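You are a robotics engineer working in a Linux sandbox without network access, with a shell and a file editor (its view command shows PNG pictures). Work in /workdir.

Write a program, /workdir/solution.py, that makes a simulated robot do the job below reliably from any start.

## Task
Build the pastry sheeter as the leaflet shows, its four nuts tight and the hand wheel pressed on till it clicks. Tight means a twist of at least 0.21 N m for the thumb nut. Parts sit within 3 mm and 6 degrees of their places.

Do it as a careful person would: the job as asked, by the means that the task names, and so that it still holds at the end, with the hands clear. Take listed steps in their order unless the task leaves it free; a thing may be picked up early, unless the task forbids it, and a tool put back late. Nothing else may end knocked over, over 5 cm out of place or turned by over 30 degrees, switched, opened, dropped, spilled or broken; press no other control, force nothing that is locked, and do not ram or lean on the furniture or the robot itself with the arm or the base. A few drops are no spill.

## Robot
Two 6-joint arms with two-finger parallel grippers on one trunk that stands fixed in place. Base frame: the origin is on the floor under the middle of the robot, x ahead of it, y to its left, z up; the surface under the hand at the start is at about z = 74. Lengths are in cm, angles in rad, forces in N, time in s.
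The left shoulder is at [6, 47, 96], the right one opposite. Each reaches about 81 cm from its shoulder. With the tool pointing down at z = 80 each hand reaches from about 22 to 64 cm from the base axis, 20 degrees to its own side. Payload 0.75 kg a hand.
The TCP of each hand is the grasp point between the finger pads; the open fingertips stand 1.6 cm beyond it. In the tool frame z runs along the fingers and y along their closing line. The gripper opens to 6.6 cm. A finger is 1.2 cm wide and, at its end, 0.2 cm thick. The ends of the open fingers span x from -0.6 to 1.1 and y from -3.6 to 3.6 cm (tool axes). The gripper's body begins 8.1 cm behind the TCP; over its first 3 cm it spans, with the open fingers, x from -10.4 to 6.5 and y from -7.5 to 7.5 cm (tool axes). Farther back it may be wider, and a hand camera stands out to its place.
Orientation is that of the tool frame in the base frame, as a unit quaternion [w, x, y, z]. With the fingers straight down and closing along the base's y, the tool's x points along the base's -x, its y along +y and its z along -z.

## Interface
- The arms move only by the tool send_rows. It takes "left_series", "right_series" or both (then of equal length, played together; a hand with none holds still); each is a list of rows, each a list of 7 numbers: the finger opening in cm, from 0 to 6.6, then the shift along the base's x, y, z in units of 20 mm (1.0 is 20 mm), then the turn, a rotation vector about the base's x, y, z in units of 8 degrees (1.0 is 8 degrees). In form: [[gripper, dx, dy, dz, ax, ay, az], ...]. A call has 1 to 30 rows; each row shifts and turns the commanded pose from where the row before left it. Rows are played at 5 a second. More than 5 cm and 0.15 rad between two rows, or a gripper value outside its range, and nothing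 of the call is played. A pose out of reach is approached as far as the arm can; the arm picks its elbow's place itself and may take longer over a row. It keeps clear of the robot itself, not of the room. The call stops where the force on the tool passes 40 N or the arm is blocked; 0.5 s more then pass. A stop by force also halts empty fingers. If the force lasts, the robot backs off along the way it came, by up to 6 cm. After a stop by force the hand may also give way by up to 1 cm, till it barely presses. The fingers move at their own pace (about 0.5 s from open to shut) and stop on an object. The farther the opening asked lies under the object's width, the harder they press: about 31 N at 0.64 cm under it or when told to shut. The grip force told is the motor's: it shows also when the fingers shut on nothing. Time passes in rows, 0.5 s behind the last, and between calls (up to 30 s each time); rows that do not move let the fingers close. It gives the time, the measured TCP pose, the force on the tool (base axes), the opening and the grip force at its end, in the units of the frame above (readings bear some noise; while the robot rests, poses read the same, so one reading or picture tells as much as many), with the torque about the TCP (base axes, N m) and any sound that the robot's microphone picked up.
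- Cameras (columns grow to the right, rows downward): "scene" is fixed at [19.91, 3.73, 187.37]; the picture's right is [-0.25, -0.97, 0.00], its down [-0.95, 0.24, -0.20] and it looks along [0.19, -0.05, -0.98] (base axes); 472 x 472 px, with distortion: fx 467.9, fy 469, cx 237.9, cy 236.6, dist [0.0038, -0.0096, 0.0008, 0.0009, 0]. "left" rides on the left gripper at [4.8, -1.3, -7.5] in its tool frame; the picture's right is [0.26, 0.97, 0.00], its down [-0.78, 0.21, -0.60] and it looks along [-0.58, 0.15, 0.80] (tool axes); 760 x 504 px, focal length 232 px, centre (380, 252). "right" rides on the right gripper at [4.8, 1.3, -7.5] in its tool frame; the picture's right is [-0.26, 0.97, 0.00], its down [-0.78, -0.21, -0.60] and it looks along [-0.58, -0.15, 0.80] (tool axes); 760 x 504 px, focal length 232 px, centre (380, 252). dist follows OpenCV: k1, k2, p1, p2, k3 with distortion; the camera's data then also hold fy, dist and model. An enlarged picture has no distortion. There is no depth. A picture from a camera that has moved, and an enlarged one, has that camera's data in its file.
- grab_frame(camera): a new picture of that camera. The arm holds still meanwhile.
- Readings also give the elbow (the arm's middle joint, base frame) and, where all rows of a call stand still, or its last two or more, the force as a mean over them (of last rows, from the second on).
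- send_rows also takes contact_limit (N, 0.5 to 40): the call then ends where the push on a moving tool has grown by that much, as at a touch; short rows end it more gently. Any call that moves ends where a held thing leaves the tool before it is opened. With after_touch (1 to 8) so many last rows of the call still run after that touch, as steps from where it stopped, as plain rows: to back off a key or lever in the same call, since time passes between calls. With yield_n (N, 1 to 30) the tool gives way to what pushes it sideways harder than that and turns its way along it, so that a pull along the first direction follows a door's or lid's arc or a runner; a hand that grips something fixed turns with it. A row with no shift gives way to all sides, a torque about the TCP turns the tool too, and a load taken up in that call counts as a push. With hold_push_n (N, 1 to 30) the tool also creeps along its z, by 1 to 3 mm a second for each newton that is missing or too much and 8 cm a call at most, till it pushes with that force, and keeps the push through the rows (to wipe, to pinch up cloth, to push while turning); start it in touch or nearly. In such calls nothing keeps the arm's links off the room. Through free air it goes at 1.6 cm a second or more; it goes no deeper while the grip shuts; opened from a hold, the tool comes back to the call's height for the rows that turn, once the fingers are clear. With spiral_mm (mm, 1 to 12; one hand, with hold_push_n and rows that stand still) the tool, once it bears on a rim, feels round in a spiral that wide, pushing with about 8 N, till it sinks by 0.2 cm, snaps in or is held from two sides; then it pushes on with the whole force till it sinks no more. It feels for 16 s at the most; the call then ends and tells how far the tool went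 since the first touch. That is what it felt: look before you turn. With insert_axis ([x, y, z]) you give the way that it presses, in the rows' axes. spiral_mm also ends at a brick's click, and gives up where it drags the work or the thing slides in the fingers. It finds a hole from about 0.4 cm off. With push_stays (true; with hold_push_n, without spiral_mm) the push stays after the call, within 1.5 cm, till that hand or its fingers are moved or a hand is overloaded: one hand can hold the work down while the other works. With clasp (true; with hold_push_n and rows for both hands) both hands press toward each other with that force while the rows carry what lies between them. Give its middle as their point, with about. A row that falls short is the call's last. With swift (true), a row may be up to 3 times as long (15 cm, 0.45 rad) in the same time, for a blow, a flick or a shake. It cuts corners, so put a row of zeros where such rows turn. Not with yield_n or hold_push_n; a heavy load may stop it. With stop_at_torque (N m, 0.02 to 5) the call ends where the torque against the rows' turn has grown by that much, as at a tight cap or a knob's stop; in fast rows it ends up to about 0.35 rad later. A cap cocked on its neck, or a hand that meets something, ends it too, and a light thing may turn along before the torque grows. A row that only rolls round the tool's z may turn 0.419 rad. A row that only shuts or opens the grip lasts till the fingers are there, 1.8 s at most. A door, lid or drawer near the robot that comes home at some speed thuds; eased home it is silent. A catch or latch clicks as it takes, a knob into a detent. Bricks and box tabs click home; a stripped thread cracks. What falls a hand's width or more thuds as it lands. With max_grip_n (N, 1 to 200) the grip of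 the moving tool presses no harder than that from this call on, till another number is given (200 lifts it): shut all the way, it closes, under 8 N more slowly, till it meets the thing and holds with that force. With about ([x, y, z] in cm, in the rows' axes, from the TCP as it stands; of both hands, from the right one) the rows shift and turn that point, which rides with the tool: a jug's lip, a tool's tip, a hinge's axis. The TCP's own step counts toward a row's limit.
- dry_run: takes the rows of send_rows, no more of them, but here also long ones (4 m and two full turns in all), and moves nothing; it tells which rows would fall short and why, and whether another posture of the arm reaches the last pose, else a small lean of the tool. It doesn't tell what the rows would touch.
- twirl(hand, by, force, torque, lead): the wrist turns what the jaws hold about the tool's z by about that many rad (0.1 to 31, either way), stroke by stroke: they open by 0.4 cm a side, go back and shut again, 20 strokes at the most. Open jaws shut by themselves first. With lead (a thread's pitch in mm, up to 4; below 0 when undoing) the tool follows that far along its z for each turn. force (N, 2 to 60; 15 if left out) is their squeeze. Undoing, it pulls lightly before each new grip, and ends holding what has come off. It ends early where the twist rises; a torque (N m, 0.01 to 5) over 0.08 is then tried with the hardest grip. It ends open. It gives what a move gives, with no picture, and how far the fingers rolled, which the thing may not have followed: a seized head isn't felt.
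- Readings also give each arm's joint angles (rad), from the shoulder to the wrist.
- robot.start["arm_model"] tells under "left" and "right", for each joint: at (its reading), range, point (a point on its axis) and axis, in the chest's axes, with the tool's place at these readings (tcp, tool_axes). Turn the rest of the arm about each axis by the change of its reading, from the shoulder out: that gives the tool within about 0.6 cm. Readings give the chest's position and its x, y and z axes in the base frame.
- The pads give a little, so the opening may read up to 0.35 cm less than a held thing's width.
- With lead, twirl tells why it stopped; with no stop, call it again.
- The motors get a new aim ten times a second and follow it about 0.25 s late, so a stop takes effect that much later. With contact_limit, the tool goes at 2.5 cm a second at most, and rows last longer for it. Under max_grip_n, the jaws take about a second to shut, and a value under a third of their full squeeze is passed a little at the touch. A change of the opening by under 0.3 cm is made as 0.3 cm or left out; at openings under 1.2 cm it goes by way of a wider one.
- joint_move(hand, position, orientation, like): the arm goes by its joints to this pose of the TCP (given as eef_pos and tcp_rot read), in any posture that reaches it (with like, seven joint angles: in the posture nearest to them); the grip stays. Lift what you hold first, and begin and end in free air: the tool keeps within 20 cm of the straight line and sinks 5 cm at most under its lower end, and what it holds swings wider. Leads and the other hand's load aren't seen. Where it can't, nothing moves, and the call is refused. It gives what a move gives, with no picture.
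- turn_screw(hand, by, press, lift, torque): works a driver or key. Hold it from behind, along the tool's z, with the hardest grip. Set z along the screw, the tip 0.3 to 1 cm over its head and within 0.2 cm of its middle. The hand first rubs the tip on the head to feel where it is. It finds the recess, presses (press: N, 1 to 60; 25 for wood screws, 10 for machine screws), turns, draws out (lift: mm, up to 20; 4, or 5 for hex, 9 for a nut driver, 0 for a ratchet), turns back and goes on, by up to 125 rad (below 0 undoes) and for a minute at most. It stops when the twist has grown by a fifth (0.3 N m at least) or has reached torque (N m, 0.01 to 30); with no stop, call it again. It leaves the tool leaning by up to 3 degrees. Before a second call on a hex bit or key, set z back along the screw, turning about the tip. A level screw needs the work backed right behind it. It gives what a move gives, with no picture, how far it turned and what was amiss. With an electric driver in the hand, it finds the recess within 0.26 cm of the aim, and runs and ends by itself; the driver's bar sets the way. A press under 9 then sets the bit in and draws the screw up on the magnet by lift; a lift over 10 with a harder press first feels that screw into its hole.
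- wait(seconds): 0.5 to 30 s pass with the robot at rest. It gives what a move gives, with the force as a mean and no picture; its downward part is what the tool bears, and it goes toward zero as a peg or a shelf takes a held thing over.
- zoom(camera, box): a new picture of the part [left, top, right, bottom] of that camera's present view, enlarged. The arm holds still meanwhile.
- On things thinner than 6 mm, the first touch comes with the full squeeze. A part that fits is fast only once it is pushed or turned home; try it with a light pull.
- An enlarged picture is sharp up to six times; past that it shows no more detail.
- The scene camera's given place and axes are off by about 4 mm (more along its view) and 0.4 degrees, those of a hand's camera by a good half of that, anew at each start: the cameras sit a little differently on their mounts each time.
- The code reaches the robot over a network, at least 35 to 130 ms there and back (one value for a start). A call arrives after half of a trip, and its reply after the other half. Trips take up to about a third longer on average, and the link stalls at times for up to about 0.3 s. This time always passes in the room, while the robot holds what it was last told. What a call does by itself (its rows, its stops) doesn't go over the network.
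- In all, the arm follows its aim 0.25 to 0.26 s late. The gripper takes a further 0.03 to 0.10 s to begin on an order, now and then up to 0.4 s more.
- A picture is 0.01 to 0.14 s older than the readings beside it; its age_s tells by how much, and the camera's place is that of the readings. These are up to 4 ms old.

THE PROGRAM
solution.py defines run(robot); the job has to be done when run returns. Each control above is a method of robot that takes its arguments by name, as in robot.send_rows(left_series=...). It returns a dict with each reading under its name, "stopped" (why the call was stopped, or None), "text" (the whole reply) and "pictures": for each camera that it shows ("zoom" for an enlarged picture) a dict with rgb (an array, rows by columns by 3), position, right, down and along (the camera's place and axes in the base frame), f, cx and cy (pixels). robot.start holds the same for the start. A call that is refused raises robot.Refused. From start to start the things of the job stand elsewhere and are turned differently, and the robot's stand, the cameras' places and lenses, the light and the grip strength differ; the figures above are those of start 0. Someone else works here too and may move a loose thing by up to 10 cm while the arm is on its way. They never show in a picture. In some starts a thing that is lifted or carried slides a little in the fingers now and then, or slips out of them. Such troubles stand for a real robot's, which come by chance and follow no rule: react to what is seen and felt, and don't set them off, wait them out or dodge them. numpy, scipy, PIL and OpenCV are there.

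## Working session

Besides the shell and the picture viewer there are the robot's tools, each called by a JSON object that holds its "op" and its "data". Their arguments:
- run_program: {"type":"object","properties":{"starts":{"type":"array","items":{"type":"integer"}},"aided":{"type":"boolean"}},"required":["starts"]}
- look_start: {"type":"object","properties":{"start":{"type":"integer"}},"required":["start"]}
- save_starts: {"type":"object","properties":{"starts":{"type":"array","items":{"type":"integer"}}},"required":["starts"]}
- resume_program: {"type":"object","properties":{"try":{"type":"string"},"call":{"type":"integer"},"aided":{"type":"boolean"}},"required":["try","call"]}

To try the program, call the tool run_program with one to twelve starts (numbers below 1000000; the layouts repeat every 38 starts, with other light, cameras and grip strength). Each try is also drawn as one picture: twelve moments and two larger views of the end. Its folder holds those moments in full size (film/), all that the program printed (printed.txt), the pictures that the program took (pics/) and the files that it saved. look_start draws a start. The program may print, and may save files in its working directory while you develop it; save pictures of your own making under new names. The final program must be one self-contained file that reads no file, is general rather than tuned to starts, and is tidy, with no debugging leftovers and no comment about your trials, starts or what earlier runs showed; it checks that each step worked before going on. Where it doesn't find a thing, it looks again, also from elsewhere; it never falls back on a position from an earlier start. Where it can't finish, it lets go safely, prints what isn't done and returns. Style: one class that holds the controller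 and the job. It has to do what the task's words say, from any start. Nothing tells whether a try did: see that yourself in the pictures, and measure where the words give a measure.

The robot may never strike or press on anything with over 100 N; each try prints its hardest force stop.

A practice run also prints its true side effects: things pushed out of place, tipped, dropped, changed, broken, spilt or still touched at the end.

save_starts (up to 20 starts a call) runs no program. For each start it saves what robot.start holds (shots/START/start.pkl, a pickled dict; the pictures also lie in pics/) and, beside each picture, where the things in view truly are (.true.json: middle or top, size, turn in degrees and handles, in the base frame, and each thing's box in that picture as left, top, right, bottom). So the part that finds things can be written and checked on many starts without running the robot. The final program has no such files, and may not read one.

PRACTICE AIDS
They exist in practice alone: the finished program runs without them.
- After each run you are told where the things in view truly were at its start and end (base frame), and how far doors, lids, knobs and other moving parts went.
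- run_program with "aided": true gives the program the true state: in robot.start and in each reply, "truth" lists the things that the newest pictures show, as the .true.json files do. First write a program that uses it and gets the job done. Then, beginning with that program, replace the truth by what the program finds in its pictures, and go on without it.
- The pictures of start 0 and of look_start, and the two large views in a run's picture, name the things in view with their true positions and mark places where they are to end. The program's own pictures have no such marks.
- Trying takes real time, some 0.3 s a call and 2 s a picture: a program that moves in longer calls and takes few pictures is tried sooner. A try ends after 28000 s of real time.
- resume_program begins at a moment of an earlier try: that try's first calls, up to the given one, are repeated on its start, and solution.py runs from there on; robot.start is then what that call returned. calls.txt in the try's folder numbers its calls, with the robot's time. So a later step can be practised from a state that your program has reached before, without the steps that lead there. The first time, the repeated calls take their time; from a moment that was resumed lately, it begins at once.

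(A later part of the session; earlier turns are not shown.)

```bash
cd /workdir && cat src/c_vision.py src/d_planning.py
```

```text
# ---------------------------------------------------------------- pictures

def camera_pose(picture):
    u, _, v = np.linalg.svd(np.c_[picture["right"], picture["down"], picture["along"]])
    return frame(u @ v, picture["position"])


def make_view(rgb, focal, centre, pose):
    """A picture ready for measuring; its blockers, in the camera's axes, hide whatever lies behind them."""
    image = cv2.GaussianBlur(rgb.astype(np.float32), (0, 0), 0.9)
    grain = length(image[::3, 2:] - image[::3, :-2], axis=2)
    return Record(rgb=rgb, image=image, focal=focal, centre=np.array(centre) - 0.5, pose=pose, blockers=sketch(),
                  size=np.array(rgb.shape[1::-1]), noise=max(0.25, np.median(grain[grain > 0])), fields={})


def pixels(view, points):
    """Where points, given in the camera's axes, appear."""
    return points[..., :2] / np.maximum(points[..., 2:], 0.1) * view.focal + view.centre


def sample(image, places):
    return cv2.remap(image, places.astype(np.float32), None, cv2.INTER_LINEAR, borderMode=cv2.BORDER_REPLICATE)


def hidden(points, shape):
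    """Which points lie behind the shape's solids; both are in the camera's axes."""
    rays = points / length(points, axis=1, keepdims=True)
    middles, radii = shape.bounds[:, :3], shape.bounds[:, 3]
    point, body = np.nonzero((middles ** 2).sum(1) - np.maximum(rays @ middles.T, 0) ** 2 < radii ** 2)
    planes = shape.planes[body]
    slope = np.einsum("ijk,ik->ij", planes[..., :3], points[point]) + 1e-9
    crossing = -(planes[..., 3] + 0.02) / slope
    enters, leaves = np.where(slope < 0, crossing, 0).max(1), np.where(slope > 0, crossing, 1).min(1)
    behind = np.zeros(len(points), bool)
    behind[point[np.maximum(enters, 0) < np.minimum(leaves, 1)]] = True
    return behind


def visible_edges(view, shape, pose):
    """The edge points of a shape that the view shows, with their pixels and their normals there."""
    local = moved(shape, inverse(view.pose) @ pose)
    sideways = np.cross(local.tangents, -local.points)
    distance = length(sideways, axis=1, keepdims=True) + 1e-9
    sideways /= distance
    radii = local.radii[:, None]
    sine = np.minimum(np.abs(radii) / distance, 1)
    points = (local.points + radii * sideways * np.sqrt(1 - sine ** 2)
              + np.abs(radii) * sine * np.cross(sideways, local.tangents))
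    places, depth = pixels(view, points), np.maximum(points[:, 2:], 0.1)
    along = local.tangents[:, :2] - points[:, :2] * local.tangents[:, 2:] / depth
    foreshortening = length(along, axis=1)
    shown = np.flatnonzero((depth[:, 0] > 2) & (foreshortening > 0.15) & (local.weights > 0)
                           & (places > 3).all(1) & (places < view.size - 4).all(1))
    for blockers in (local, view.blockers):
        shown = shown[~hidden(points[shown], blockers)]
    along = along[shown] / foreshortening[shown, None]
    return Record(points=points[shown], places=places[shown], along=along, normals=along[:, ::-1] * (-1, 1),
                  weights=local.weights[shown], span=0.12 * view.focal * foreshortening[shown] / depth[shown, 0])


def edge_peaks(view, edges, reach):
    """Offsets and strengths of the picture's edges across each edge point."""
    steps = np.arange(-reach - 2, reach + 3)
    width = np.linspace(-1, 1, 5)[:, None] * (edges.along * np.clip(edges.span, 0.7, 4)[:, None])[:, None]
    grid = (edges.places[:, None] + steps[:, None] * edges.normals[:, None])[:, :, None] + width[:, None]
    profile = sample(view.image, grid.reshape(len(grid), -1, 2)).reshape(len(grid), -1, 5, 3).mean(2)
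    slope = length(profile[:, 2:] - profile[:, :-2], axis=2)
    before, here, after = slope[:, :-2], slope[:, 1:-1], slope[:, 2:]
    peak = (here > before) & (here >= after)
    offsets = steps[2:-2] + np.where(peak, 0.5 * (before - after) / np.minimum(before - 2 * here + after, -1e-6), 0)
    strength = np.where(peak, np.maximum(here - 1.2 * view.noise, 0), 0)
    return offsets, strength / (strength + 4 * view.noise + 3)


def doubt(turns, shifts, axes=np.eye(4)):
    """Weight matrix of a pose known to so many degrees and cm about and along the given axes."""
    both = np.kron(np.eye(2), axes[:3, :3])
    return both @ np.diag(np.r_[np.radians(turns) * np.ones(3), shifts * np.ones(3)] ** -2.0) @ both.T


def nudged(pose, step):
    """The pose turned about its own origin and shifted, in the room's axes."""
    return frame(to_pose(step)[:3, :3] @ pose[:3, :3], pose[:3, 3] + step[3:])


def step_between(a, b):
    return np.r_[to_vector(b @ inverse(a))[:3], b[:3, 3] - a[:3, 3]]


def fit(view, shape, pose, prior, reaches=(10, 5, 3), expected=None):
    """Draw a shape onto the picture's edges.  The score is the share of its edges that were found."""
    expected = pose if expected is None else expected
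    for reach in reaches:
        edges = visible_edges(view, shape, pose)
        if len(edges.points) < 15:
            return Record(pose=expected, score=0.0, seen=0, weight=prior)
        offsets, strengths = edge_peaks(view, edges, reach)
        x, depth = edges.points, edges.points[:, 2:]
        pull = view.focal / depth * np.c_[edges.normals, -(edges.normals * x[:, :2]).sum(1, keepdims=True) / depth]
        pull = pull @ view.pose[:3, :3].T
        jacobian = np.c_[np.cross(carry(view.pose, x) - pose[:3, 3], pull), pull]
        back, step = step_between(pose, expected), np.zeros(6)
        for spread in np.geomspace(reach / 2, max(0.8, reach / 6), 6):
            belief = strengths * np.exp(-0.5 * ((offsets - (jacobian @ step)[:, None]) / spread) ** 2)
            total = belief.sum(1)
            weighted = jacobian.T * (0.25 * edges.weights * total / (total + 0.15) / spread ** 2)
            weight = weighted @ jacobian + prior
            step = np.linalg.solve(weight, weighted @ ((belief * offsets).sum(1) / (total + 1e-9)) + prior @ back)
        pose = nudged(pose, step)
    found = (strengths * np.exp(-0.5 * ((offsets - (jacobian @ step)[:, None]) / 1.2) ** 2)).max(1)
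    return Record(pose=pose, score=np.average(found, weights=edges.weights), seen=len(found), weight=weight)


def edge_directions(image, noise):
    """Strength (0 to 1) and direction of the edge at each pixel."""
    gx, gy = cv2.Sobel(image, -1, 1, 0, scale=0.25), cv2.Sobel(image, -1, 0, 1, scale=0.25)
    doubled = (gx * gx - gy * gy).sum(2), 2 * (gx * gy).sum(2)
    strength = np.maximum(np.sqrt(np.hypot(*doubled)) - noise, 0)
    return strength / (strength + 4 * noise + 6), 0.5 * np.arctan2(doubled[1], doubled[0])


def edge_field(view, slack):
    """For each of eight directions, how strong an edge lies within slack pixels."""
    if slack not in view.fields:
        image = cv2.GaussianBlur(view.image, (0, 0), 0.5 + slack / 5) * (1 + slack / 8)
        strength, angle = edge_directions(image, view.noise)
        disc = cv2.getStructuringElement(cv2.MORPH_ELLIPSE, (2 * slack + 1,) * 2)
        layers = (cv2.dilate(strength * np.cos(angle - k * np.pi / 8) ** 8, disc) for k in range(8))
        view.fields[slack] = np.stack([cv2.GaussianBlur(layer, (0, 0), 0.3 + slack / 2) for layer in layers])
    return view.fields[slack]


def locate(view, shape, poses, span, prior, plane=np.eye(3)[:2], tries=4):
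    """Fit a shape that lies near one of the poses, shifted by up to span within the plane."""
    scale = view.focal / length(view.pose[:3, 3] - poses[0][:3, 3])
    pitch = max(0.15, 3 / scale, span / 20)
    slack = int(np.clip(round(0.6 * pitch * scale), 1, 8))
    field, ticks = edge_field(view, slack), np.arange(-int(span / pitch), int(span / pitch) + 1) * pitch
    shifts = np.stack(np.meshgrid(ticks, ticks), -1).reshape(-1, 2) @ plane
    guesses = []
    for pose in poses:
        edges = visible_edges(view, shape, pose)
        if len(edges.points) < 15:
            continue
        some = np.linspace(0, len(edges.points) - 1, min(len(edges.points), 240)).astype(int)
        direction = np.rint(np.arctan2(*edges.normals[some].T[::-1]) / np.pi * 8).astype(int) % 8
        places = np.rint(pixels(view, edges.points[some] + (shifts @ view.pose[:3, :3])[:, None])).astype(int)
        places = np.clip(places, 0, view.size - 1)
        scores = field[direction, places[..., 1], places[..., 0]].mean(1).reshape(len(ticks), -1)
        tops = np.flatnonzero(scores >= cv2.dilate(scores, np.ones((3, 3))))
        guesses += [(scores.flat[k], shift(*shifts[k]) @ pose) for k in tops]
    guesses.sort(key=lambda guess: -guess[0])
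    reaches = (5 * slack + 6, 3 * slack + 4, 7, 4, 3)
    fits = [fit(view, shape, pose, prior, reaches) for _, pose in guesses[:tries]]
    return max(fits, key=lambda found: found.score, default=Record(pose=poses[0], score=0.0, seen=0, weight=prior))


# ---------------------------------------------------------------- finding parts on the table

CELL = 0.2
GROUND = np.stack(np.meshgrid(*(np.arange(*span, CELL) for span in WORK_AREA), indexing="ij"), -1)
ON_TABLE = doubt((0.6, 0.6, 20), (2, 2, 0.5))


def cell_of(points):
    cells = np.clip((points[..., :2] - GROUND[0, 0]) / CELL, 0, np.subtract(GROUND.shape[:2], 1))
    return tuple(np.moveaxis(cells.astype(int), -1, 0))


def from_above(view, height):
    """The work area as a map, taking all that is seen to lie at the given height."""
    places = pixels(view, carry(inverse(view.pose), np.dstack([GROUND, np.full(GROUND.shape[:2], height)])))
    return sample(view.image, places) * ((places > 0) & (places < view.size)).all(-1, keepdims=True)


def colours(image, table):
    """How much each pixel looks like each material, from 0 to 1, judged against the table's colour."""
    ratio = np.log((image + 4) / (table + 4))
    light, red, blue = ratio.mean(-1), ratio[..., 0] - ratio[..., 1], ratio[..., 2] - ratio[..., 1]
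    grey = np.interp(np.hypot(red, blue), (0.15, 0.3), (1, 0))
    return {"red": np.interp(red - np.maximum(-blue, 0), (0.1, 0.35), (0, 1)),
            "yellow": np.interp(-blue - np.maximum(red, 0), (0.1, 0.35), (0, 1)),
            "green": np.interp(-red, (0.08, 0.22), (0, 1)),
            "black": grey * np.interp(light, (-0.55, -0.2), (1, 0)),
            "white": grey * np.interp(light, (-0.8, -0.4, 0.15), (0, 0.5, 1)),
            "steel": grey * np.interp(light, (-1.4, -0.8), (0, 1)),
            "wood": np.interp(np.minimum(red, -blue), (0.04, 0.14), (0, 1)) * np.interp(red, (0.6, 0.8), (1, 0)),
            "table": grey * np.interp(light, (-0.65, -0.45, 0.3, 0.45), (0, 1, 1, 0))}


def outline(shape, pose, flatten, size):
    """A mask of what a shape covers; flatten takes points in the room to the mask's columns and rows."""
    mask = np.zeros(size, np.uint8)
    corners = np.rint(16 * flatten(carry(pose, shape.corners))).astype(np.int32)
    for polygon in corners.reshape(len(shape.planes), -1, 2):
        cv2.fillConvexPoly(mask, cv2.convexHull(polygon), 255, cv2.LINE_AA, 4)
    return mask.astype(np.float32) / 255


def footprint(shape, pose, eye=(0, 0, 1e6)):
    """The map cells that a shape covers, seen from straight above or from a given place."""
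    def flatten(points):
        ground = eye + (points - eye) * (TABLE - eye[2]) / (points[:, 2:] - eye[2])
        return (ground[:, :2] - GROUND[0, 0])[:, ::-1] / CELL
    return outline(shape, pose, flatten, GROUND.shape[:2]) > 0.5


def silhouette_kernels(shape, pose, ray, level, half):
    """Weights for both edge layers, its own colour and the colour round it, of a shape seen along a ray."""
    mask = outline(shape, pose, lambda p: (p - (p[:, 2:] - level) * ray / ray[2])[:, 1::-1] / CELL + half,
                   (2 * half + 1,) * 2)
    soft = cv2.GaussianBlur(mask, (0, 0), 1.2)
    gx, gy = cv2.Sobel(soft, -1, 1, 0), cv2.Sobel(soft, -1, 0, 1)
    slope = np.hypot(gx, gy) + 1e-6
    rim = cv2.dilate(mask, np.ones((7, 7))) - mask
    return ((gx * gx - gy * gy) / slope / slope.sum(), 2 * gx * gy / slope / slope.sum(),
            0.5 * mask / mask.sum() - 0.15 * rim / rim.sum(), 0.4 * rim / rim.sum())


def on_stand(part, pose):
    return part.stand is not None and abs(pose[2, 3] - TABLE - part.rest) < 0.5


def likely_places(view, part, rest, table, free):
    """Poses at which a part's silhouette and colour match the map, the best first."""
    body = sketch(planes=part.shape.planes[:1], corners=part.shape.corners[:16])
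    corners = carry(rest, body.corners)
    level, extent = corners[:, 2].mean(), length(corners[:, :2], axis=1).max()
    image = from_above(view, level)
    strength, angle = edge_directions(image, 1.5 * view.noise)
    looks = colours(image, table)
    layers = np.float32([strength * np.cos(2 * angle), strength * np.sin(2 * angle), looks[part.colour],
                         looks["wood" if on_stand(part, rest) else "table"]])
    half = int((extent + np.ptp(corners[:, 2])) / CELL) + 5
    layers = np.pad(layers, ((0, 0), (half, half), (half, half)))
    yaws = [0.0] if part is NUT or part is WHEEL else np.arange(0, np.pi, 0.6 / extent)
    best, heading = np.zeros(free.shape), np.zeros(free.shape)
    rows, columns = 155, 150
    for i, j in product(range(0, free.shape[0], rows), range(0, free.shape[1], columns)):
        patch = np.s_[i:i + rows, j:j + columns]
        around = layers[:, i:i + rows + 2 * half, j:j + columns + 2 * half]
        if not (around[2, half:-half, half:-half] * free[patch] > 0.5).any():
            continue
        ray = np.r_[GROUND[patch].mean((0, 1)), level] - view.pose[:3, 3]
        for yaw in yaws:
            kernels = silhouette_kernels(body, spin(2, yaw) @ rest, ray, level, half)
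            score = sum(cv2.matchTemplate(layer, kernel, cv2.TM_CCORR) for layer, kernel in zip(around, kernels))
            heading[patch][score > best[patch]] = yaw
            best[patch] = np.maximum(best[patch], score)
    best *= free
    tops = np.argwhere((best >= cv2.dilate(best, np.ones((11, 11)))) & (best > 0.45))
    return [shift(*GROUND[i, j], 0) @ spin(2, heading[i, j]) @ rest
            for i, j in sorted(tops, key=lambda cell: -best[tuple(cell)])]


def colour_match(view, part, pose, table):
    """How well a part shows its own colour, and the table's or its stand's round it."""
    corners = part.shape.corners[:16]
    middle = corners.mean(0)
    spokes = np.r_[corners, (corners + np.roll(corners, 1, 0)) / 2, (corners + np.roll(corners, 8, 0)) / 2] - middle
    inner = (middle + spokes * np.linspace(0.3, 0.8, 4)[:, None, None]).reshape(-1, 3)
    outer = middle + spokes + 1.2 * spokes / length(spokes, axis=1, keepdims=True)
    shares = []
    for points, names in ((inner, [part.colour]), (outer, ["table", "wood"] if on_stand(part, pose) else ["table"])):
        points = carry(inverse(view.pose) @ pose, points)
        shown = ~hidden(points, view.blockers)
        looks = colours(sample(view.image, pixels(view, points)[None]), table[cell_of(pose[:3, 3])])
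        shares.append(np.max([looks[name][0] for name in names], 0)[shown].sum() / max(shown.sum(), 1))
    return np.interp(shares[0], (0.1, 0.7), (0.3, 1)) * np.interp(shares[1], (0.1, 0.55), (0.5, 1))


def poses_round(pose, degrees):
    """The pose turned about the upright through its own origin."""
    return shift(*pose[:3, 3]) @ turn(2, list(degrees)) @ frame(pose[:3, :3])


def recognise(view, part, pose, table, span=0.8, headings=(0,)):
    """Fit a part that rests near a pose; the score counts both its edges and its colour."""
    found = locate(view, part.shape, poses_round(pose, headings), span, ON_TABLE, tries=3)
    found.score *= colour_match(view, part, found.pose, table)
    return found


def find(view, part, rest, count, table, free):
    """Fits of a kind of part on the map's free cells, the best first and none overlapping another."""
    fits = [recognise(view, part, pose, table, 1.2, part.headings)
            for pose in likely_places(view, part, rest, table, free)[:2 * count + 6]]
    free, chosen = free.copy(), []
    for found in sorted(fits, key=lambda found: -found.score):
        mask = footprint(part.shape, found.pose)
        if found.score > 0.25 and mask.any() and free[mask].mean() > 0.8:
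            free[mask] = False
            chosen.append(found)
    return chosen[:count]


def stub_evidence(view, pose):
    """How much the picture looks like an axle where a roller's long stub would be."""
    grid = np.array(list(product(np.linspace(10.5, 12.4, 12), np.linspace(-1.1, 1.1, 15), (0,))))
    strip = sample(view.image, pixels(view, carry(inverse(view.pose) @ pose, grid)).reshape(12, 15, 2))
    return length(np.diff(np.median(np.log(strip + 10), 0), axis=0), axis=1).sum()


def counter_top(view):
    """Maps of the table's colour and of the cells that show bare table."""
    image = from_above(view, TABLE)
    middle = (np.abs(GROUND - (45, -8)) < (15, 42)).all(-1) & image.any(-1)
    typical = np.median(image[middle], 0) if middle.any() else np.full(3, 128.0)
    smooth = (colours(image, typical)["steel"] > 0.5) & (edge_directions(image, 1.5 * view.noise)[0] < 0.45)
    _, labels = cv2.connectedComponents(cv2.erode(smooth.astype(np.uint8), np.ones((3, 3))), connectivity=4)
    sizes = np.bincount(labels[middle], minlength=labels.max() + 1)
    sizes[0] = 0
    bare = sizes[labels] > 0.15 * sizes.max()
    known = np.float32(np.dstack([image, np.ones(bare.shape)]) * bare[..., None])
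    spread = cv2.GaussianBlur(known, (0, 0), 10) + 0.05 * cv2.GaussianBlur(known, (0, 0), 40) + 1e-4 * np.r_[typical, 1]
    return np.float32(spread[..., :3] / spread[..., 3:]), bare


# ---------------------------------------------------------------- choosing grasps

HOPELESS, RELAY = 50.0, 5.0
BULK = np.array([(x, side * y, z) for side in (1, -1) for x, y, z in (
    (-2.8, 7.6, -7.4), (2.5, 7.6, -7.4), (6.4, 2.4, -6.9), (-10.5, 2.3, -9.4), (-11.4, 2.3, -12.3), (0, 3.5, -23.0))])


def strain(hand, tools):
    """What it costs an arm to hold its tool at the poses: stretch, joint limits, lean, the table and the leaflet."""
    joints, stretch = joints_for(hand.side, tools)
    joints = joints - hand.offsets
    room = np.minimum(joints - JOINT_LIMITS[0], JOINT_LIMITS[1] - joints).min(-1)
    x, _, z = np.moveaxis(carry(tools, BULK), -1, 0)
    beyond = (x - 0.25 * (z - TABLE)).max(-1) - np.maximum(61, tools[..., 0, 3] + 3)
    lean = np.degrees(np.arccos(np.clip(-tools[..., 2, 2], -1, 1)))
    return (np.interp(stretch, (52, 56, 58.3, FULL_STRETCH, 59.4), (0, 0.5, 3, 10, 100))
            + np.interp(room, (-0.02, 0, 0.2), (100, 3, 0)) + np.interp(beyond, (0, 3, 5), (0, 10, 100))
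            + np.interp(z.min(-1) - TABLE, (0.5, 1, 2.5, 6), (100, 8, 2, 0)) + (lean / 35) ** 2)


def crowding(gaps):
    return np.interp(gaps, (0.03, 0.15, 0.5, 1.0), (100, 3, 0.5, 0))


def spread_for(grasp, slack):
    return round(min(grasp.width + slack, WIDEST), 1)


def site(poses, world, slack, entry=3.0, fall=0.0, way=UP):
    """Where a part is taken or left: its equally good poses, and the slack of the open fingers."""
    return Record(poses=poses, world=world, slack=slack, entry=entry, fall=fall, way=way, known={})


def site_strain(hand, grasp, place):
    tools = place.poses @ grasp.pose
    return np.maximum(strain(hand, tools), strain(hand, lifted(tools, place.entry + 1, place.way)))


def approach(hand, grasp, place):
    """The best way for a hand with a grasp to work at a site: the part's pose, and how early to let go."""
    key = hand.side, grasp.pose.tobytes()
    if key not in place.known:
        best, costs = Record(cost=HOPELESS, pose=None, fall=0.0), site_strain(hand, grasp, place)
        falls = np.linspace(0, place.fall, int(place.fall / 0.3) + 1)
        for k in np.argsort(costs)[:8]:
            if costs[k] >= best.cost:
                break
            tools = lifted(place.poses[k] @ grasp.pose, np.r_[falls, place.fall + 1.5, place.fall + 3.5], place.way)
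            gaps = clearance(gripper(spread_for(grasp, place.slack)), tools, place.world, 1.0)
            totals = costs[k] + crowding(np.minimum.accumulate(gaps[::-1])[::-1][:-2]) + 1.5 * falls
            if totals.min() < best.cost:
                best = Record(cost=totals.min(), pose=place.poses[k], fall=falls[totals.argmin()])
        place.known[key] = best
    return place.known[key]


def rough_pick(part, hand, grasp, place):
    return part.doubt + grasp.cost + (site_strain(hand, grasp, place).min() if place else 0.0)


def exact_pick(part, hand, grasp, place):
    way = approach(hand, grasp, place) if place else Record(cost=0.0, pose=part.pose)
    return Record(cost=part.doubt + grasp.cost + way.cost, part=part, hand=hand, grasp=grasp, pose=way.pose,
                  meeting=None)


def cheapest(options, rough, exact, patience=np.inf):
    """The option with the lowest exact cost, which is never under its rough one; None if all are hopeless."""
    best, lowest = None, HOPELESS
    for k in np.argsort(rough):
        if rough[k] >= lowest or patience <= 0:
            break
        outcome = exact(*options[k])
        if outcome.cost < lowest:
            best, lowest = outcome, outcome.cost
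        patience -= outcome.cost < HOPELESS
    return best


def meeting_in_air(part, giver, give, taker, take, world):
    """A pose in which one hand can hold a part out for the other."""
    aloft = shift(0, 0, 200)
    holding = moved(gripper(spread_for(give, 1.0)), aloft @ give.pose)
    gaps = clearance(gripper(spread_for(take, 1.2)), aloft @ part.alike @ take.pose, holding, 1.5)
    if gaps.max() < 0.6:
        return None
    spots = np.array([shift(x, y, z) @ turn(2, yaw) for x, y, z, yaw in
                      product((30, 38), (-10, 0, 10), (84, 95), range(0, 360, 30))])
    poses = (spots[:, None] @ part.alike).reshape(-1, 4, 4)
    costs = strain(giver, poses @ give.pose) + (poses[:, 2, 3] - 84) / 10
    some = np.argsort(costs)[:600]
    turns = part.alike[gaps >= 0.6]
    takes = turns @ take.pose
    totals = costs[some, None] + strain(taker, poses[some, None] @ takes) + 2 * (1.5 - gaps[gaps >= 0.6])

    def exact(k, j):
        pose = poses[some[k]]
        gap = min(clearance(shape, np.array([pose @ local]), world)[0] for shape, local in (
            (part.shape, np.eye(4)), (gripper(WIDEST), give.pose), (gripper(WIDEST), takes[j])))
        return Record(cost=totals[k, j] + np.interp(gap, (1, 3), (100, 0)), pose=pose, taker=taker, take=take,
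                      turn=turns[j])

    options = list(enumerate(totals.argmin(1)))
    return cheapest(options, totals.min(1), exact)


def meeting_on_table(part, giver, give, taker, take, world, poses):
    """A free spot at which one hand can set a part down for the other, or for itself."""
    alike = part.alike[part.alike[:, 2, 2] > 0.99][::2 if len(part.alike) > 4 else 1]
    poses = poses[(strain(giver, poses @ give.pose) < 12) & (length(poses[:, :3, 3] - SHOULDER[taker.side], axis=1) < 72)]
    costs = strain(giver, poses @ give.pose) + strain(taker, poses[:, None] @ alike @ take.pose).min(1)

    def exact(pose):
        cost = approach(giver, give, site(pose[None], world, 0.8)).cost
        cost += approach(taker, take, site(pose @ alike, world, 1.2)).cost if cost < HOPELESS else 0
        return Record(cost=cost, pose=pose, taker=None)

    some = np.argsort(costs)[:150]
    return cheapest(poses[some, None], costs[some], exact, 6)
```

```bash
cd /workdir && cat src/e_motion.py src/f_looking.py
```

```text
class Sheeter:
    """The controller of both arms and the job that they do."""

    def __init__(self, robot):
        self.robot, self.reading = robot, robot.start
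        self.hands = [self.new_hand(side) for side in SHOULDER]
        self.base, self.parts, self.stands, self.bare = None, [], [], None
        self.scene_error, self.misses = np.eye(4), []
        self.lenses = {camera: Record(focal=picture["f"], centre=np.array([picture["cx"], picture["cy"]]),
                                      size=np.array(picture["rgb"].shape[1::-1]))
                       for camera, picture in robot.start["pictures"].items()}

    def new_hand(self, side):
        hand = Record(side=side, offsets=np.zeros(6), skew=np.eye(4), aim=None, opening=WIDEST,
                      trim=np.zeros((2, 6)), part=None, grasp=None, sightings=[])
        hand.mount = inverse(tool_at(side, self.joints(hand))) @ camera_pose(self.reading["pictures"][side])
        return hand

    # ------------------------------------------------------------ moving

    def joints(self, hand):
        """The joint angles, made finer by the other readings."""
        side, reading = hand.side, self.reading
        rough = np.delete(reading[side + "_joint angles"], 2) * JOINT_SIGNS[side]
        trials = rough + 1e-5 * np.eye(7, 6, -1)
        elbow, _, tool = arm_frames(side, trials)
        rotation = Rotation.from_quat(np.roll(reading[side + "_tcp_rot"], -1)).as_matrix()
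        misfit = np.c_[(tool[:, :3, 3] - reading[side + "_eef_pos"]) / 0.012,
                       (elbow[:, :3, 3] - reading[side + "_elbow"]) / 0.015,
                       (tool[:, :3, :3] - rotation).reshape(7, 9) / 0.0012, (trials - rough) / 0.0008]
        return rough - np.linalg.lstsq((misfit[1:] - misfit[0]).T / 1e-5, misfit[0], rcond=None)[0]

    def tool(self, hand):
        """Where the tool truly is."""
        return tool_at(hand.side, self.joints(hand) + hand.offsets)

    def posture(self, hand, tool, limit=FULL_STRETCH + 0.4):
        return joints_for(hand.side, tool, limit)[0] - hand.offsets

    def width(self, hand):
        return self.reading[hand.side + "_grip_width"]

    def send(self, hand, aims, **options):
        """Command the joint angles, one row each.  A stop raises RuntimeError."""
        for first in range(0, len(aims), 30):
            batch = np.array([hand.aim, *aims[first:first + 30]])
            tools = tool_at(hand.side, batch)
            steps = [step_between(a, b) for a, b in zip(tools, tools[1:])]
            rows = [np.r_[hand.opening, step[3:] / 2, np.degrees(step[:3]) / 8].tolist() for step in steps]
            self.reading = self.robot.send_rows(**{hand.side + "_series": rows}, **options)
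            hand.aim = batch[-1]
            if self.reading["stopped"]:
                hand.aim = self.joints(hand)
                raise RuntimeError(self.reading["stopped"])

    def set_jaws(self, hand, opening):
        if opening != hand.opening:
            hand.opening = float(min(opening, WIDEST))
            self.send(hand, [hand.aim] * 2)

    def follow(self, hand, postures, pace=4.0, learn=False, **options):
        """Go through the postures at pace cm a row, leading each joint's command by its friction."""
        here = self.joints(hand)
        lead, aims, sense = hand.aim - here, [hand.aim], np.zeros(6)
        for goal in postures:
            moving = np.abs(goal - here) * JOINT_LEVERS > 0.012
            sense = np.where(moving, np.sign(goal - here), sense)
            middle, half = joint_play(hand.side, goal, hand.part.kind.mass if hand.part else 0.0)
            lead = np.where(moving, middle + sense * half + np.where(sense > 0, *hand.trim), lead)
            fine = np.linspace(aims[-1], goal + lead, 41)
            tools = tool_at(hand.side, fine)
            change = np.abs(fine[1] - fine[0])
            effort = np.maximum.reduce([
                length(np.diff(tools[:, :3, 3], axis=0), axis=1) / pace,
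                length(np.diff(tools[:, :3, :3], axis=0), axis=(1, 2)) / np.sqrt(2) / min(0.14, pace / 8),
                change[1:3].max() / np.interp(fine[1:, 2], (0.6, 1.0, 1.4), (0.02, 0.05, 0.15)),
                np.full(40, change.max() / 0.2 + 1e-9)])
            spent = np.r_[0, np.cumsum(effort)]
            shares = np.interp(np.linspace(0, spent[-1], int(spent[-1]) + 2)[1:], spent, np.linspace(0, 1, 41))
            aims += list(fine[0] + np.outer(shares, fine[-1] - fine[0]))
            here = goal
        self.send(hand, aims[1:] + [aims[-1]], **options)
        if learn:
            error = here - self.joints(hand)
            hand.trim = np.clip(hand.trim + 0.8 * error * [sense > 0, sense < 0], -0.02, 0.02)

    def slide(self, hand, goal, pace=1.0, learn=False, **options):
        """Move the tool in a straight line."""
        start = self.tool(hand)
        step = step_between(start, goal)
        count = int(max(length(step[3:]) / pace, length(step[:3]) / 0.1)) + 1
        tools = np.array([nudged(start, step * k / count) for k in range(1, count + 1)])
        self.follow(hand, self.posture(hand, tools), pace * 2.5, learn, **options)

    def settle(self, hand, goal, tolerance=0.05, pace=0.8):
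        """Slide to a pose in free air and correct until the readings agree."""
        for _ in range(5):
            distance, angle = apart(self.tool(hand), goal)
            if distance < tolerance and angle < 6 * tolerance:
                break
            self.slide(hand, goal, pace, learn=True)

    def standing(self):
        """Shapes and poses of all that is known to stand on the table."""
        things = [(part.kind.shape, part.pose) for part in self.parts if not self.holder(part)]
        return things + self.stands + ([] if self.base is None else [(BASE.shape, self.base)])

    def world(self, hand=None):
        """All that stands in the way; for a given hand, the other hand does too."""
        others = [(self.hand_shape(other), self.tool(other)) for other in self.hands if hand and other is not hand]
        return join(sketch(), *(moved(*thing) for thing in self.standing() + others))

    def holder(self, part):
        return next((hand for hand in self.hands if hand.part is part), None)

    def hand_shape(self, hand):
        shape = gripper(round(max(hand.opening, self.width(hand)), 1))
        return join(shape, moved(hand.part.kind.shape, inverse(hand.grasp.pose))) if hand.part else shape

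    def travel(self, hand, goal, margin=2.0):
        """Go to a tool pose by the lowest way that keeps clear of everything."""
        start, shape, world = self.tool(hand), self.hand_shape(hand), self.world(hand)
        ends = [self.joints(hand), self.posture(hand, goal)]
        wanted = 0.9 * clearance(shape, np.array([start, goal]), world, margin).min()
        best = None
        for level in (0, 84, 88, 92, 96, 100, 105, 112):
            over = [self.posture(hand, lifted(tool, level - tool[2, 3]), 57.5) if level > tool[2, 3] else end
                    for tool, end in zip((start, goal), ends)]
            route = [ends[0], *over, ends[1]]
            path = np.concatenate([np.linspace(a, b, int((np.abs(b - a) * JOINT_LEVERS).sum() / 2.5) + 2)
                                   for a, b in zip(route, route[1:])])
            tools = tool_at(hand.side, path + hand.offsets)
            gap = min(clearance(shape, tools[k:k + 6], world, margin).min() for k in range(0, len(tools), 6))
            if best is None or gap > best[0] + 0.05:
                best = gap, route
            if gap >= wanted:
                break
        route = best[1]
        self.follow(hand, [b for a, b in zip(route, route[1:]) if b is not a], 3.5 if hand.part else 4.5)

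    def parking(self, hand):
        inward = -np.sign(SHOULDER[hand.side][1])
        return shift(*SHOULDER[hand.side]) @ turn(2, 80 * inward) @ shift(24, 0, 5) @ FINGERS_DOWN

    def park(self, hand):
        """Fold the arm over the robot's own platform, out of the way and out of the picture."""
        if apart(self.tool(hand), self.parking(hand))[0] > 6:
            self.travel(hand, self.parking(hand), 3.0)

    def wake(self):
        """Make the commanded poses known, then park both arms."""
        for hand in self.hands:
            tool = self.tool(hand)
            tool[2, 3] = max(tool[2, 3], 103.0)
            hand.aim = self.posture(hand, tool, 55.0)
            tool = tool_at(hand.side, hand.aim)
            quaternion = np.roll(Rotation.from_matrix(tool[:3, :3]).as_quat(), 1)
            self.reading = self.robot.joint_move(hand=hand.side, position=tool[:3, 3].tolist(),
                                                 orientation=quaternion.tolist())
        for hand in self.hands:
            self.park(hand)

    # ------------------------------------------------------------ looking

    def zoom(self, camera, centre, half):
        """An enlarged picture round a pixel; half is half its height, and it is kept inside the picture."""
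        size = self.lenses[camera].size
        half = size / size[1] * min(half, size[1] / 2)
        centre = np.clip(centre, half, size - half)
        box_corners = np.rint(np.r_[centre - half, centre + half]).astype(int).tolist()
        return self.robot.zoom(camera=camera, box=box_corners)["pictures"]["zoom"]

    def scene_view(self):
        """The work area as one picture, put together from enlarged pieces."""
        whole = self.robot.grab_frame(camera="scene")["pictures"]["scene"]
        lens, pose = self.lenses["scene"], camera_pose(whole)
        grid = np.array(list(product(*(np.linspace(*span, 30) for span in WORK_AREA), (TABLE,))))
        places = pixels(lens, carry(inverse(pose), grid))
        places = places[((places > 0) & (places < lens.size)).all(1)]
        coarse = cv2.resize(whole["rgb"], None, fx=3, fy=3).astype(np.float32)
        canvas = coarse.copy()
        third = lens.size[1] / 3
        for cell in np.unique(places // third, axis=0):
            piece = self.zoom("scene", (cell + 0.5) * third, third / 2 + 4)
            scale = 3 * lens.focal / piece["f"]
            offset = 3 * lens.centre - 0.5 - scale * (np.array([piece["cx"], piece["cy"]]) - 0.5)
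            warp = np.c_[scale * np.eye(2), offset], canvas.shape[1::-1]
            fine = cv2.warpAffine(piece["rgb"].astype(np.float32), *warp)
            covered = cv2.warpAffine(np.ones(piece["rgb"].shape[:2], np.float32), *warp) > 0.999
            canvas[covered] = fine[covered] * np.median((coarse[covered] + 1) / (fine[covered] + 1), 0)
        view = make_view(canvas, 3 * lens.focal, 3 * lens.centre, self.scene_error @ pose)
        view.hand = None
        return view

    def hand_view(self, hand, points=None, margin=1.5):
        """A picture from a hand's camera, enlarged to the points if any are given."""
        lens = self.lenses[hand.side]
        centre, half = lens.centre, lens.size[1]
        if points is not None:
            local = carry(inverse(self.tool(hand) @ hand.mount @ hand.skew), points)
            pad = margin * lens.focal / np.maximum(local[:, 2:], 3)
            low, high = (np.clip(pixels(lens, local) + sign * pad, 0, lens.size) for sign in (-1, 1))
            centre = (low.min(0) + high.max(0)) / 2
            half = max(90, *((high.max(0) - low.min(0)) / 2 * lens.size[1] / lens.size))
        picture = self.zoom(hand.side, centre, half)
        joints = joints_for(hand.side, camera_pose(picture) @ inverse(hand.mount), 60.5)[0]
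        tool = tool_at(hand.side, joints + hand.offsets)
        view = make_view(picture["rgb"], picture["f"], (picture["cx"], picture["cy"]),
                         tool @ hand.mount @ hand.skew)
        view.hand, view.joints, view.tool = hand, joints, tool
        return view

    def aimed_at(self, view, part=None):
        """The view with everything but the given part, or the base, standing in the way."""
        things = [(other.kind.shape, other.pose) for other in self.parts if other is not part and not self.holder(other)]
        if part is not None and self.base is not None:
            things.append((BASE.shape, self.base))
        for hand in self.hands:
            fingers = gripper(round(self.width(hand), 1))
            if hand is view.hand:
                fingers = sketch(planes=fingers.planes[-4:] - (0, 0, 0, 0.15), bounds=fingers.bounds[-4:])
            things.append((fingers, self.tool(hand)))
            if hand.part and hand.part is not part:
                things.append((hand.part.kind.shape, self.tool(hand) @ inverse(hand.grasp.pose)))
        view.blockers = join(*(moved(shape, inverse(view.pose) @ pose) for shape, pose in things))
        return view

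    def close_view(self, hand, part, margin=1.5):
        return self.aimed_at(self.hand_view(hand, carry(part.pose, part.kind.shape.corners), margin), part)

    def spot(self, view):
        """Add the parts that the view shows and that are not known yet."""
        table, _ = counter_top(view)
        free = np.ones(table.shape[:2], bool)
        for kind_of_part in KINDS[1:]:
            for shape, pose in [(BASE.shape, self.base)] + [(part.kind.shape, part.pose) for part in self.parts
                                                            if not self.holder(part)]:
                free[footprint(shape, pose)] = False
            alike = (LONG_ROLLER, SHORT_ROLLER) if kind_of_part is SHORT_ROLLER else (kind_of_part,)
            wanted = [k for k in alike for _ in range(k.count - sum(part.kind is k for part in self.parts))]
            if not wanted or kind_of_part is LONG_ROLLER:
                continue
            self.aimed_at(view, kind_of_part)
            lowest = -kind_of_part.shape.corners[:, 2].min()
            heights = {kind_of_part.rest, lowest if self.misses else kind_of_part.rest}
            fits = [found for height in heights
                    for found in find(view, kind_of_part, shift(0, 0, TABLE + height), len(wanted) + 2, table, free)
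                    if sum(length(found.pose[:2, 3] - place) < 2 for k, place in self.misses if k is kind_of_part) < 2]
            fits = sorted(fits, key=lambda found: -found.score)[:len(wanted)]
            if fits and wanted[0] is LONG_ROLLER:
                for found in fits:
                    found.pose = max(found.pose @ turn(2, [0, 180]), key=lambda pose: stub_evidence(view, pose))
                fits.sort(key=lambda found: -stub_evidence(view, found.pose))
            for k, found in zip(wanted, fits):
                height = min(heights, key=lambda h: abs(TABLE + h - found.pose[2, 3]))
                self.parts.append(Record(kind=k, pose=upright(found.pose, TABLE + height), seat=None,
                                         doubt=20 * max(0.0, 0.5 - found.score) * (k.count > 1)))

    def overview(self):
        for hand in self.hands:
            self.park(hand)
        return self.scene_view()

    def find_base(self):
        view = self.overview()
        table, bare = counter_top(view)
        bases = find(view, BASE, shift(0, 0, TABLE), 1, table, np.ones(bare.shape, bool))
        if not bases:
            raise RuntimeError("the base is not to be seen")
        self.base = upright(bases[0].pose, TABLE)

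    def survey(self):
        """Look over the whole table and find the loose parts anew."""
        view = self.overview()
        self.parts = [part for part in self.parts if part.seat or self.holder(part)]
        self.spot(view)
        self.map_table(view)

    def map_table(self, view):
        """Note the stands, and where the table is bare or only hidden by a known part."""
        known = [pose[:2, 3] for _, pose in self.stands]
        self.stands += [(part.kind.stand, part.pose) for part in self.parts if on_stand(part.kind, part.pose)
                        and all(length(part.pose[:2, 3] - place) > 3 for place in known)]
        covered = np.any([footprint(*thing, view.pose[:3, 3]) for thing in self.standing()], 0)
        bare = counter_top(view)[1] | cv2.dilate(covered.astype(np.uint8), np.ones((13, 13)))
        self.bare = cv2.morphologyEx(bare, cv2.MORPH_CLOSE, np.ones((7, 7))) > 0

    # ------------------------------------------------------------ calibrating

    def lookouts(self, hand, target):
        """Tool poses above everything from which a hand's camera sees a point and learns the most about its arm."""
        towards = np.degrees(np.arctan2(*(target - SHOULDER[hand.side])[1::-1]))
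        spots = np.array([shift(*target[:2], z) @ turn(2, towards + side) @ shift(-back, 0, 0) @ turn(2, -side)
                          for z, side, back in product((94, 99), (-50, 0, 50), (0, 7, 14, 21))])
        leans = turn(0, [-25, 0, 25])[:, None, None] @ turn(1, [0, -15, -30])[:, None] @ turn(2, np.arange(0, 360, 30))
        tools = (spots[:, None] @ leans.reshape(-1, 4, 4) @ FINGERS_DOWN).reshape(-1, 4, 4)
        ray = carry(inverse(tools @ hand.mount), target[None])[:, 0]
        joints, stretch = joints_for(hand.side, tools)
        good = ((strain(hand, tools) < 3) & (stretch < 57) & (np.abs(ray[:, 0]) < 0.6 * ray[:, 2])
                & (np.abs(ray[:, 1] + 0.2 * ray[:, 2]) < 0.3 * ray[:, 2]) & (carry(tools, BULK)[..., 2].min(1) > 94))
        tools, joints, distance = tools[good], joints[good], length(ray[good], axis=1)
        errors = 1e-3 * np.diag(ARM_ERRORS)
        cameras = tool_at(hand.side, joints[:, None] + errors[:, :6]) @ hand.mount @ [to_pose(e[6:]) for e in errors]
        motions = shift(*-target) @ cameras @ inverse(tools @ hand.mount)[:, None] @ shift(*target)
        effects = 1e3 * np.c_[20 * motions[..., (2, 0, 1), (1, 2, 0)], motions[..., :3, 3]]
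        effects = np.concatenate([effects, np.tile(np.eye(6)[2:5], (len(tools), 1, 1))], 1)
        gains = effects @ effects.transpose(0, 2, 1) / (0.03 * (distance / 25) ** 2)[:, None, None] ** 2
        chosen = []
        for _ in range(5):
            chosen.append(np.argmax(np.linalg.slogdet(np.eye(15) + gains[chosen].sum(0) + gains)[1]))
        return tools[sorted(chosen, key=lambda k: joints[k, 5])]

    def sight_base(self, hand, span, prior):
        """Fit the base in a hand's picture; what the picture says of the camera's place comes with it."""
        view = self.aimed_at(self.hand_view(hand, carry(self.base, BASE.shape.corners), span + 1))
        found = locate(view, BASE.shape, poses_round(self.base, (0, -4, 4) if span > 2 else (0,)), span, prior)
        found.view, found.seen_as = view, inverse(view.pose) @ found.pose
        return found

    def adjust(self):
        """Find the joint offsets, the cameras' skew and the base's place that explain all sightings best."""
        floor = inverse(doubt(0.06, 0.03))
        sightings = [(k, hand, found, np.linalg.cholesky(inverse(inverse(found.weight) + floor)).T)
                     for k, hand in enumerate(self.hands) for found in hand.sightings]

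        def unpack(x):
            return x[:24].reshape(2, 12) * ARM_ERRORS, nudged(self.base, np.r_[0, 0, x[24] / 10, x[25:], 0])

        def misfit(x):
            arms, base = unpack(x)
            errors = [root @ step_between(base, tool_at(hand.side, found.view.joints + arms[k, :6]) @ hand.mount
                                          @ to_pose(arms[k, 6:]) @ found.seen_as) for k, hand, found, root in sightings]
            return np.r_[np.ravel(errors), x[:24], x[24:] / 3]

        solution = least_squares(misfit, np.zeros(27), loss="soft_l1", f_scale=2.0)
        arms, self.base = unpack(solution.x)
        for hand, arm in zip(self.hands, arms):
            hand.offsets, hand.skew = arm[:6], to_pose(arm[6:])
        return np.sqrt((solution.fun[:-27].reshape(-1, 6) ** 2).mean(1))

    def calibrate(self):
        """Let each arm look at the base from several postures, and learn where its tool truly is."""
        first_guess = self.base
        for hand in self.hands:
            hand.sightings = []
        for hand in sorted(self.hands, key=lambda hand: length(self.base[:3, 3] - SHOULDER[hand.side])):
            for tool in self.lookouts(hand, self.base[:3, 3] + 4 * UP):
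                self.travel(hand, tool, 4.0)
                found = self.sight_base(hand, 5.0 if len(hand.sightings) < 2 else 2.0, doubt(5, 3))
                if found.score > 0.3:
                    hand.sightings.append(found)
                    misfits = self.adjust()
            self.park(hand)
            if len(hand.sightings) < 3 or np.median(misfits) > 3:
                raise RuntimeError("the sightings of the base do not agree")
        self.scene_error = shift(*(self.base - first_guess)[:3, 3]) @ self.scene_error
        self.base = max(self.base @ turn(2, [0, 180]), key=self.base_evidence)
        for hand in self.hands:
            hand.sightings = []

    def base_evidence(self, base):
        fits = (fit(found.view, BASE.shape, found.pose @ inverse(self.base) @ base, doubt(0.3, 0.1), (3,))
                for hand in self.hands for found in hand.sightings)
        return sum(found.score for found in fits)
```

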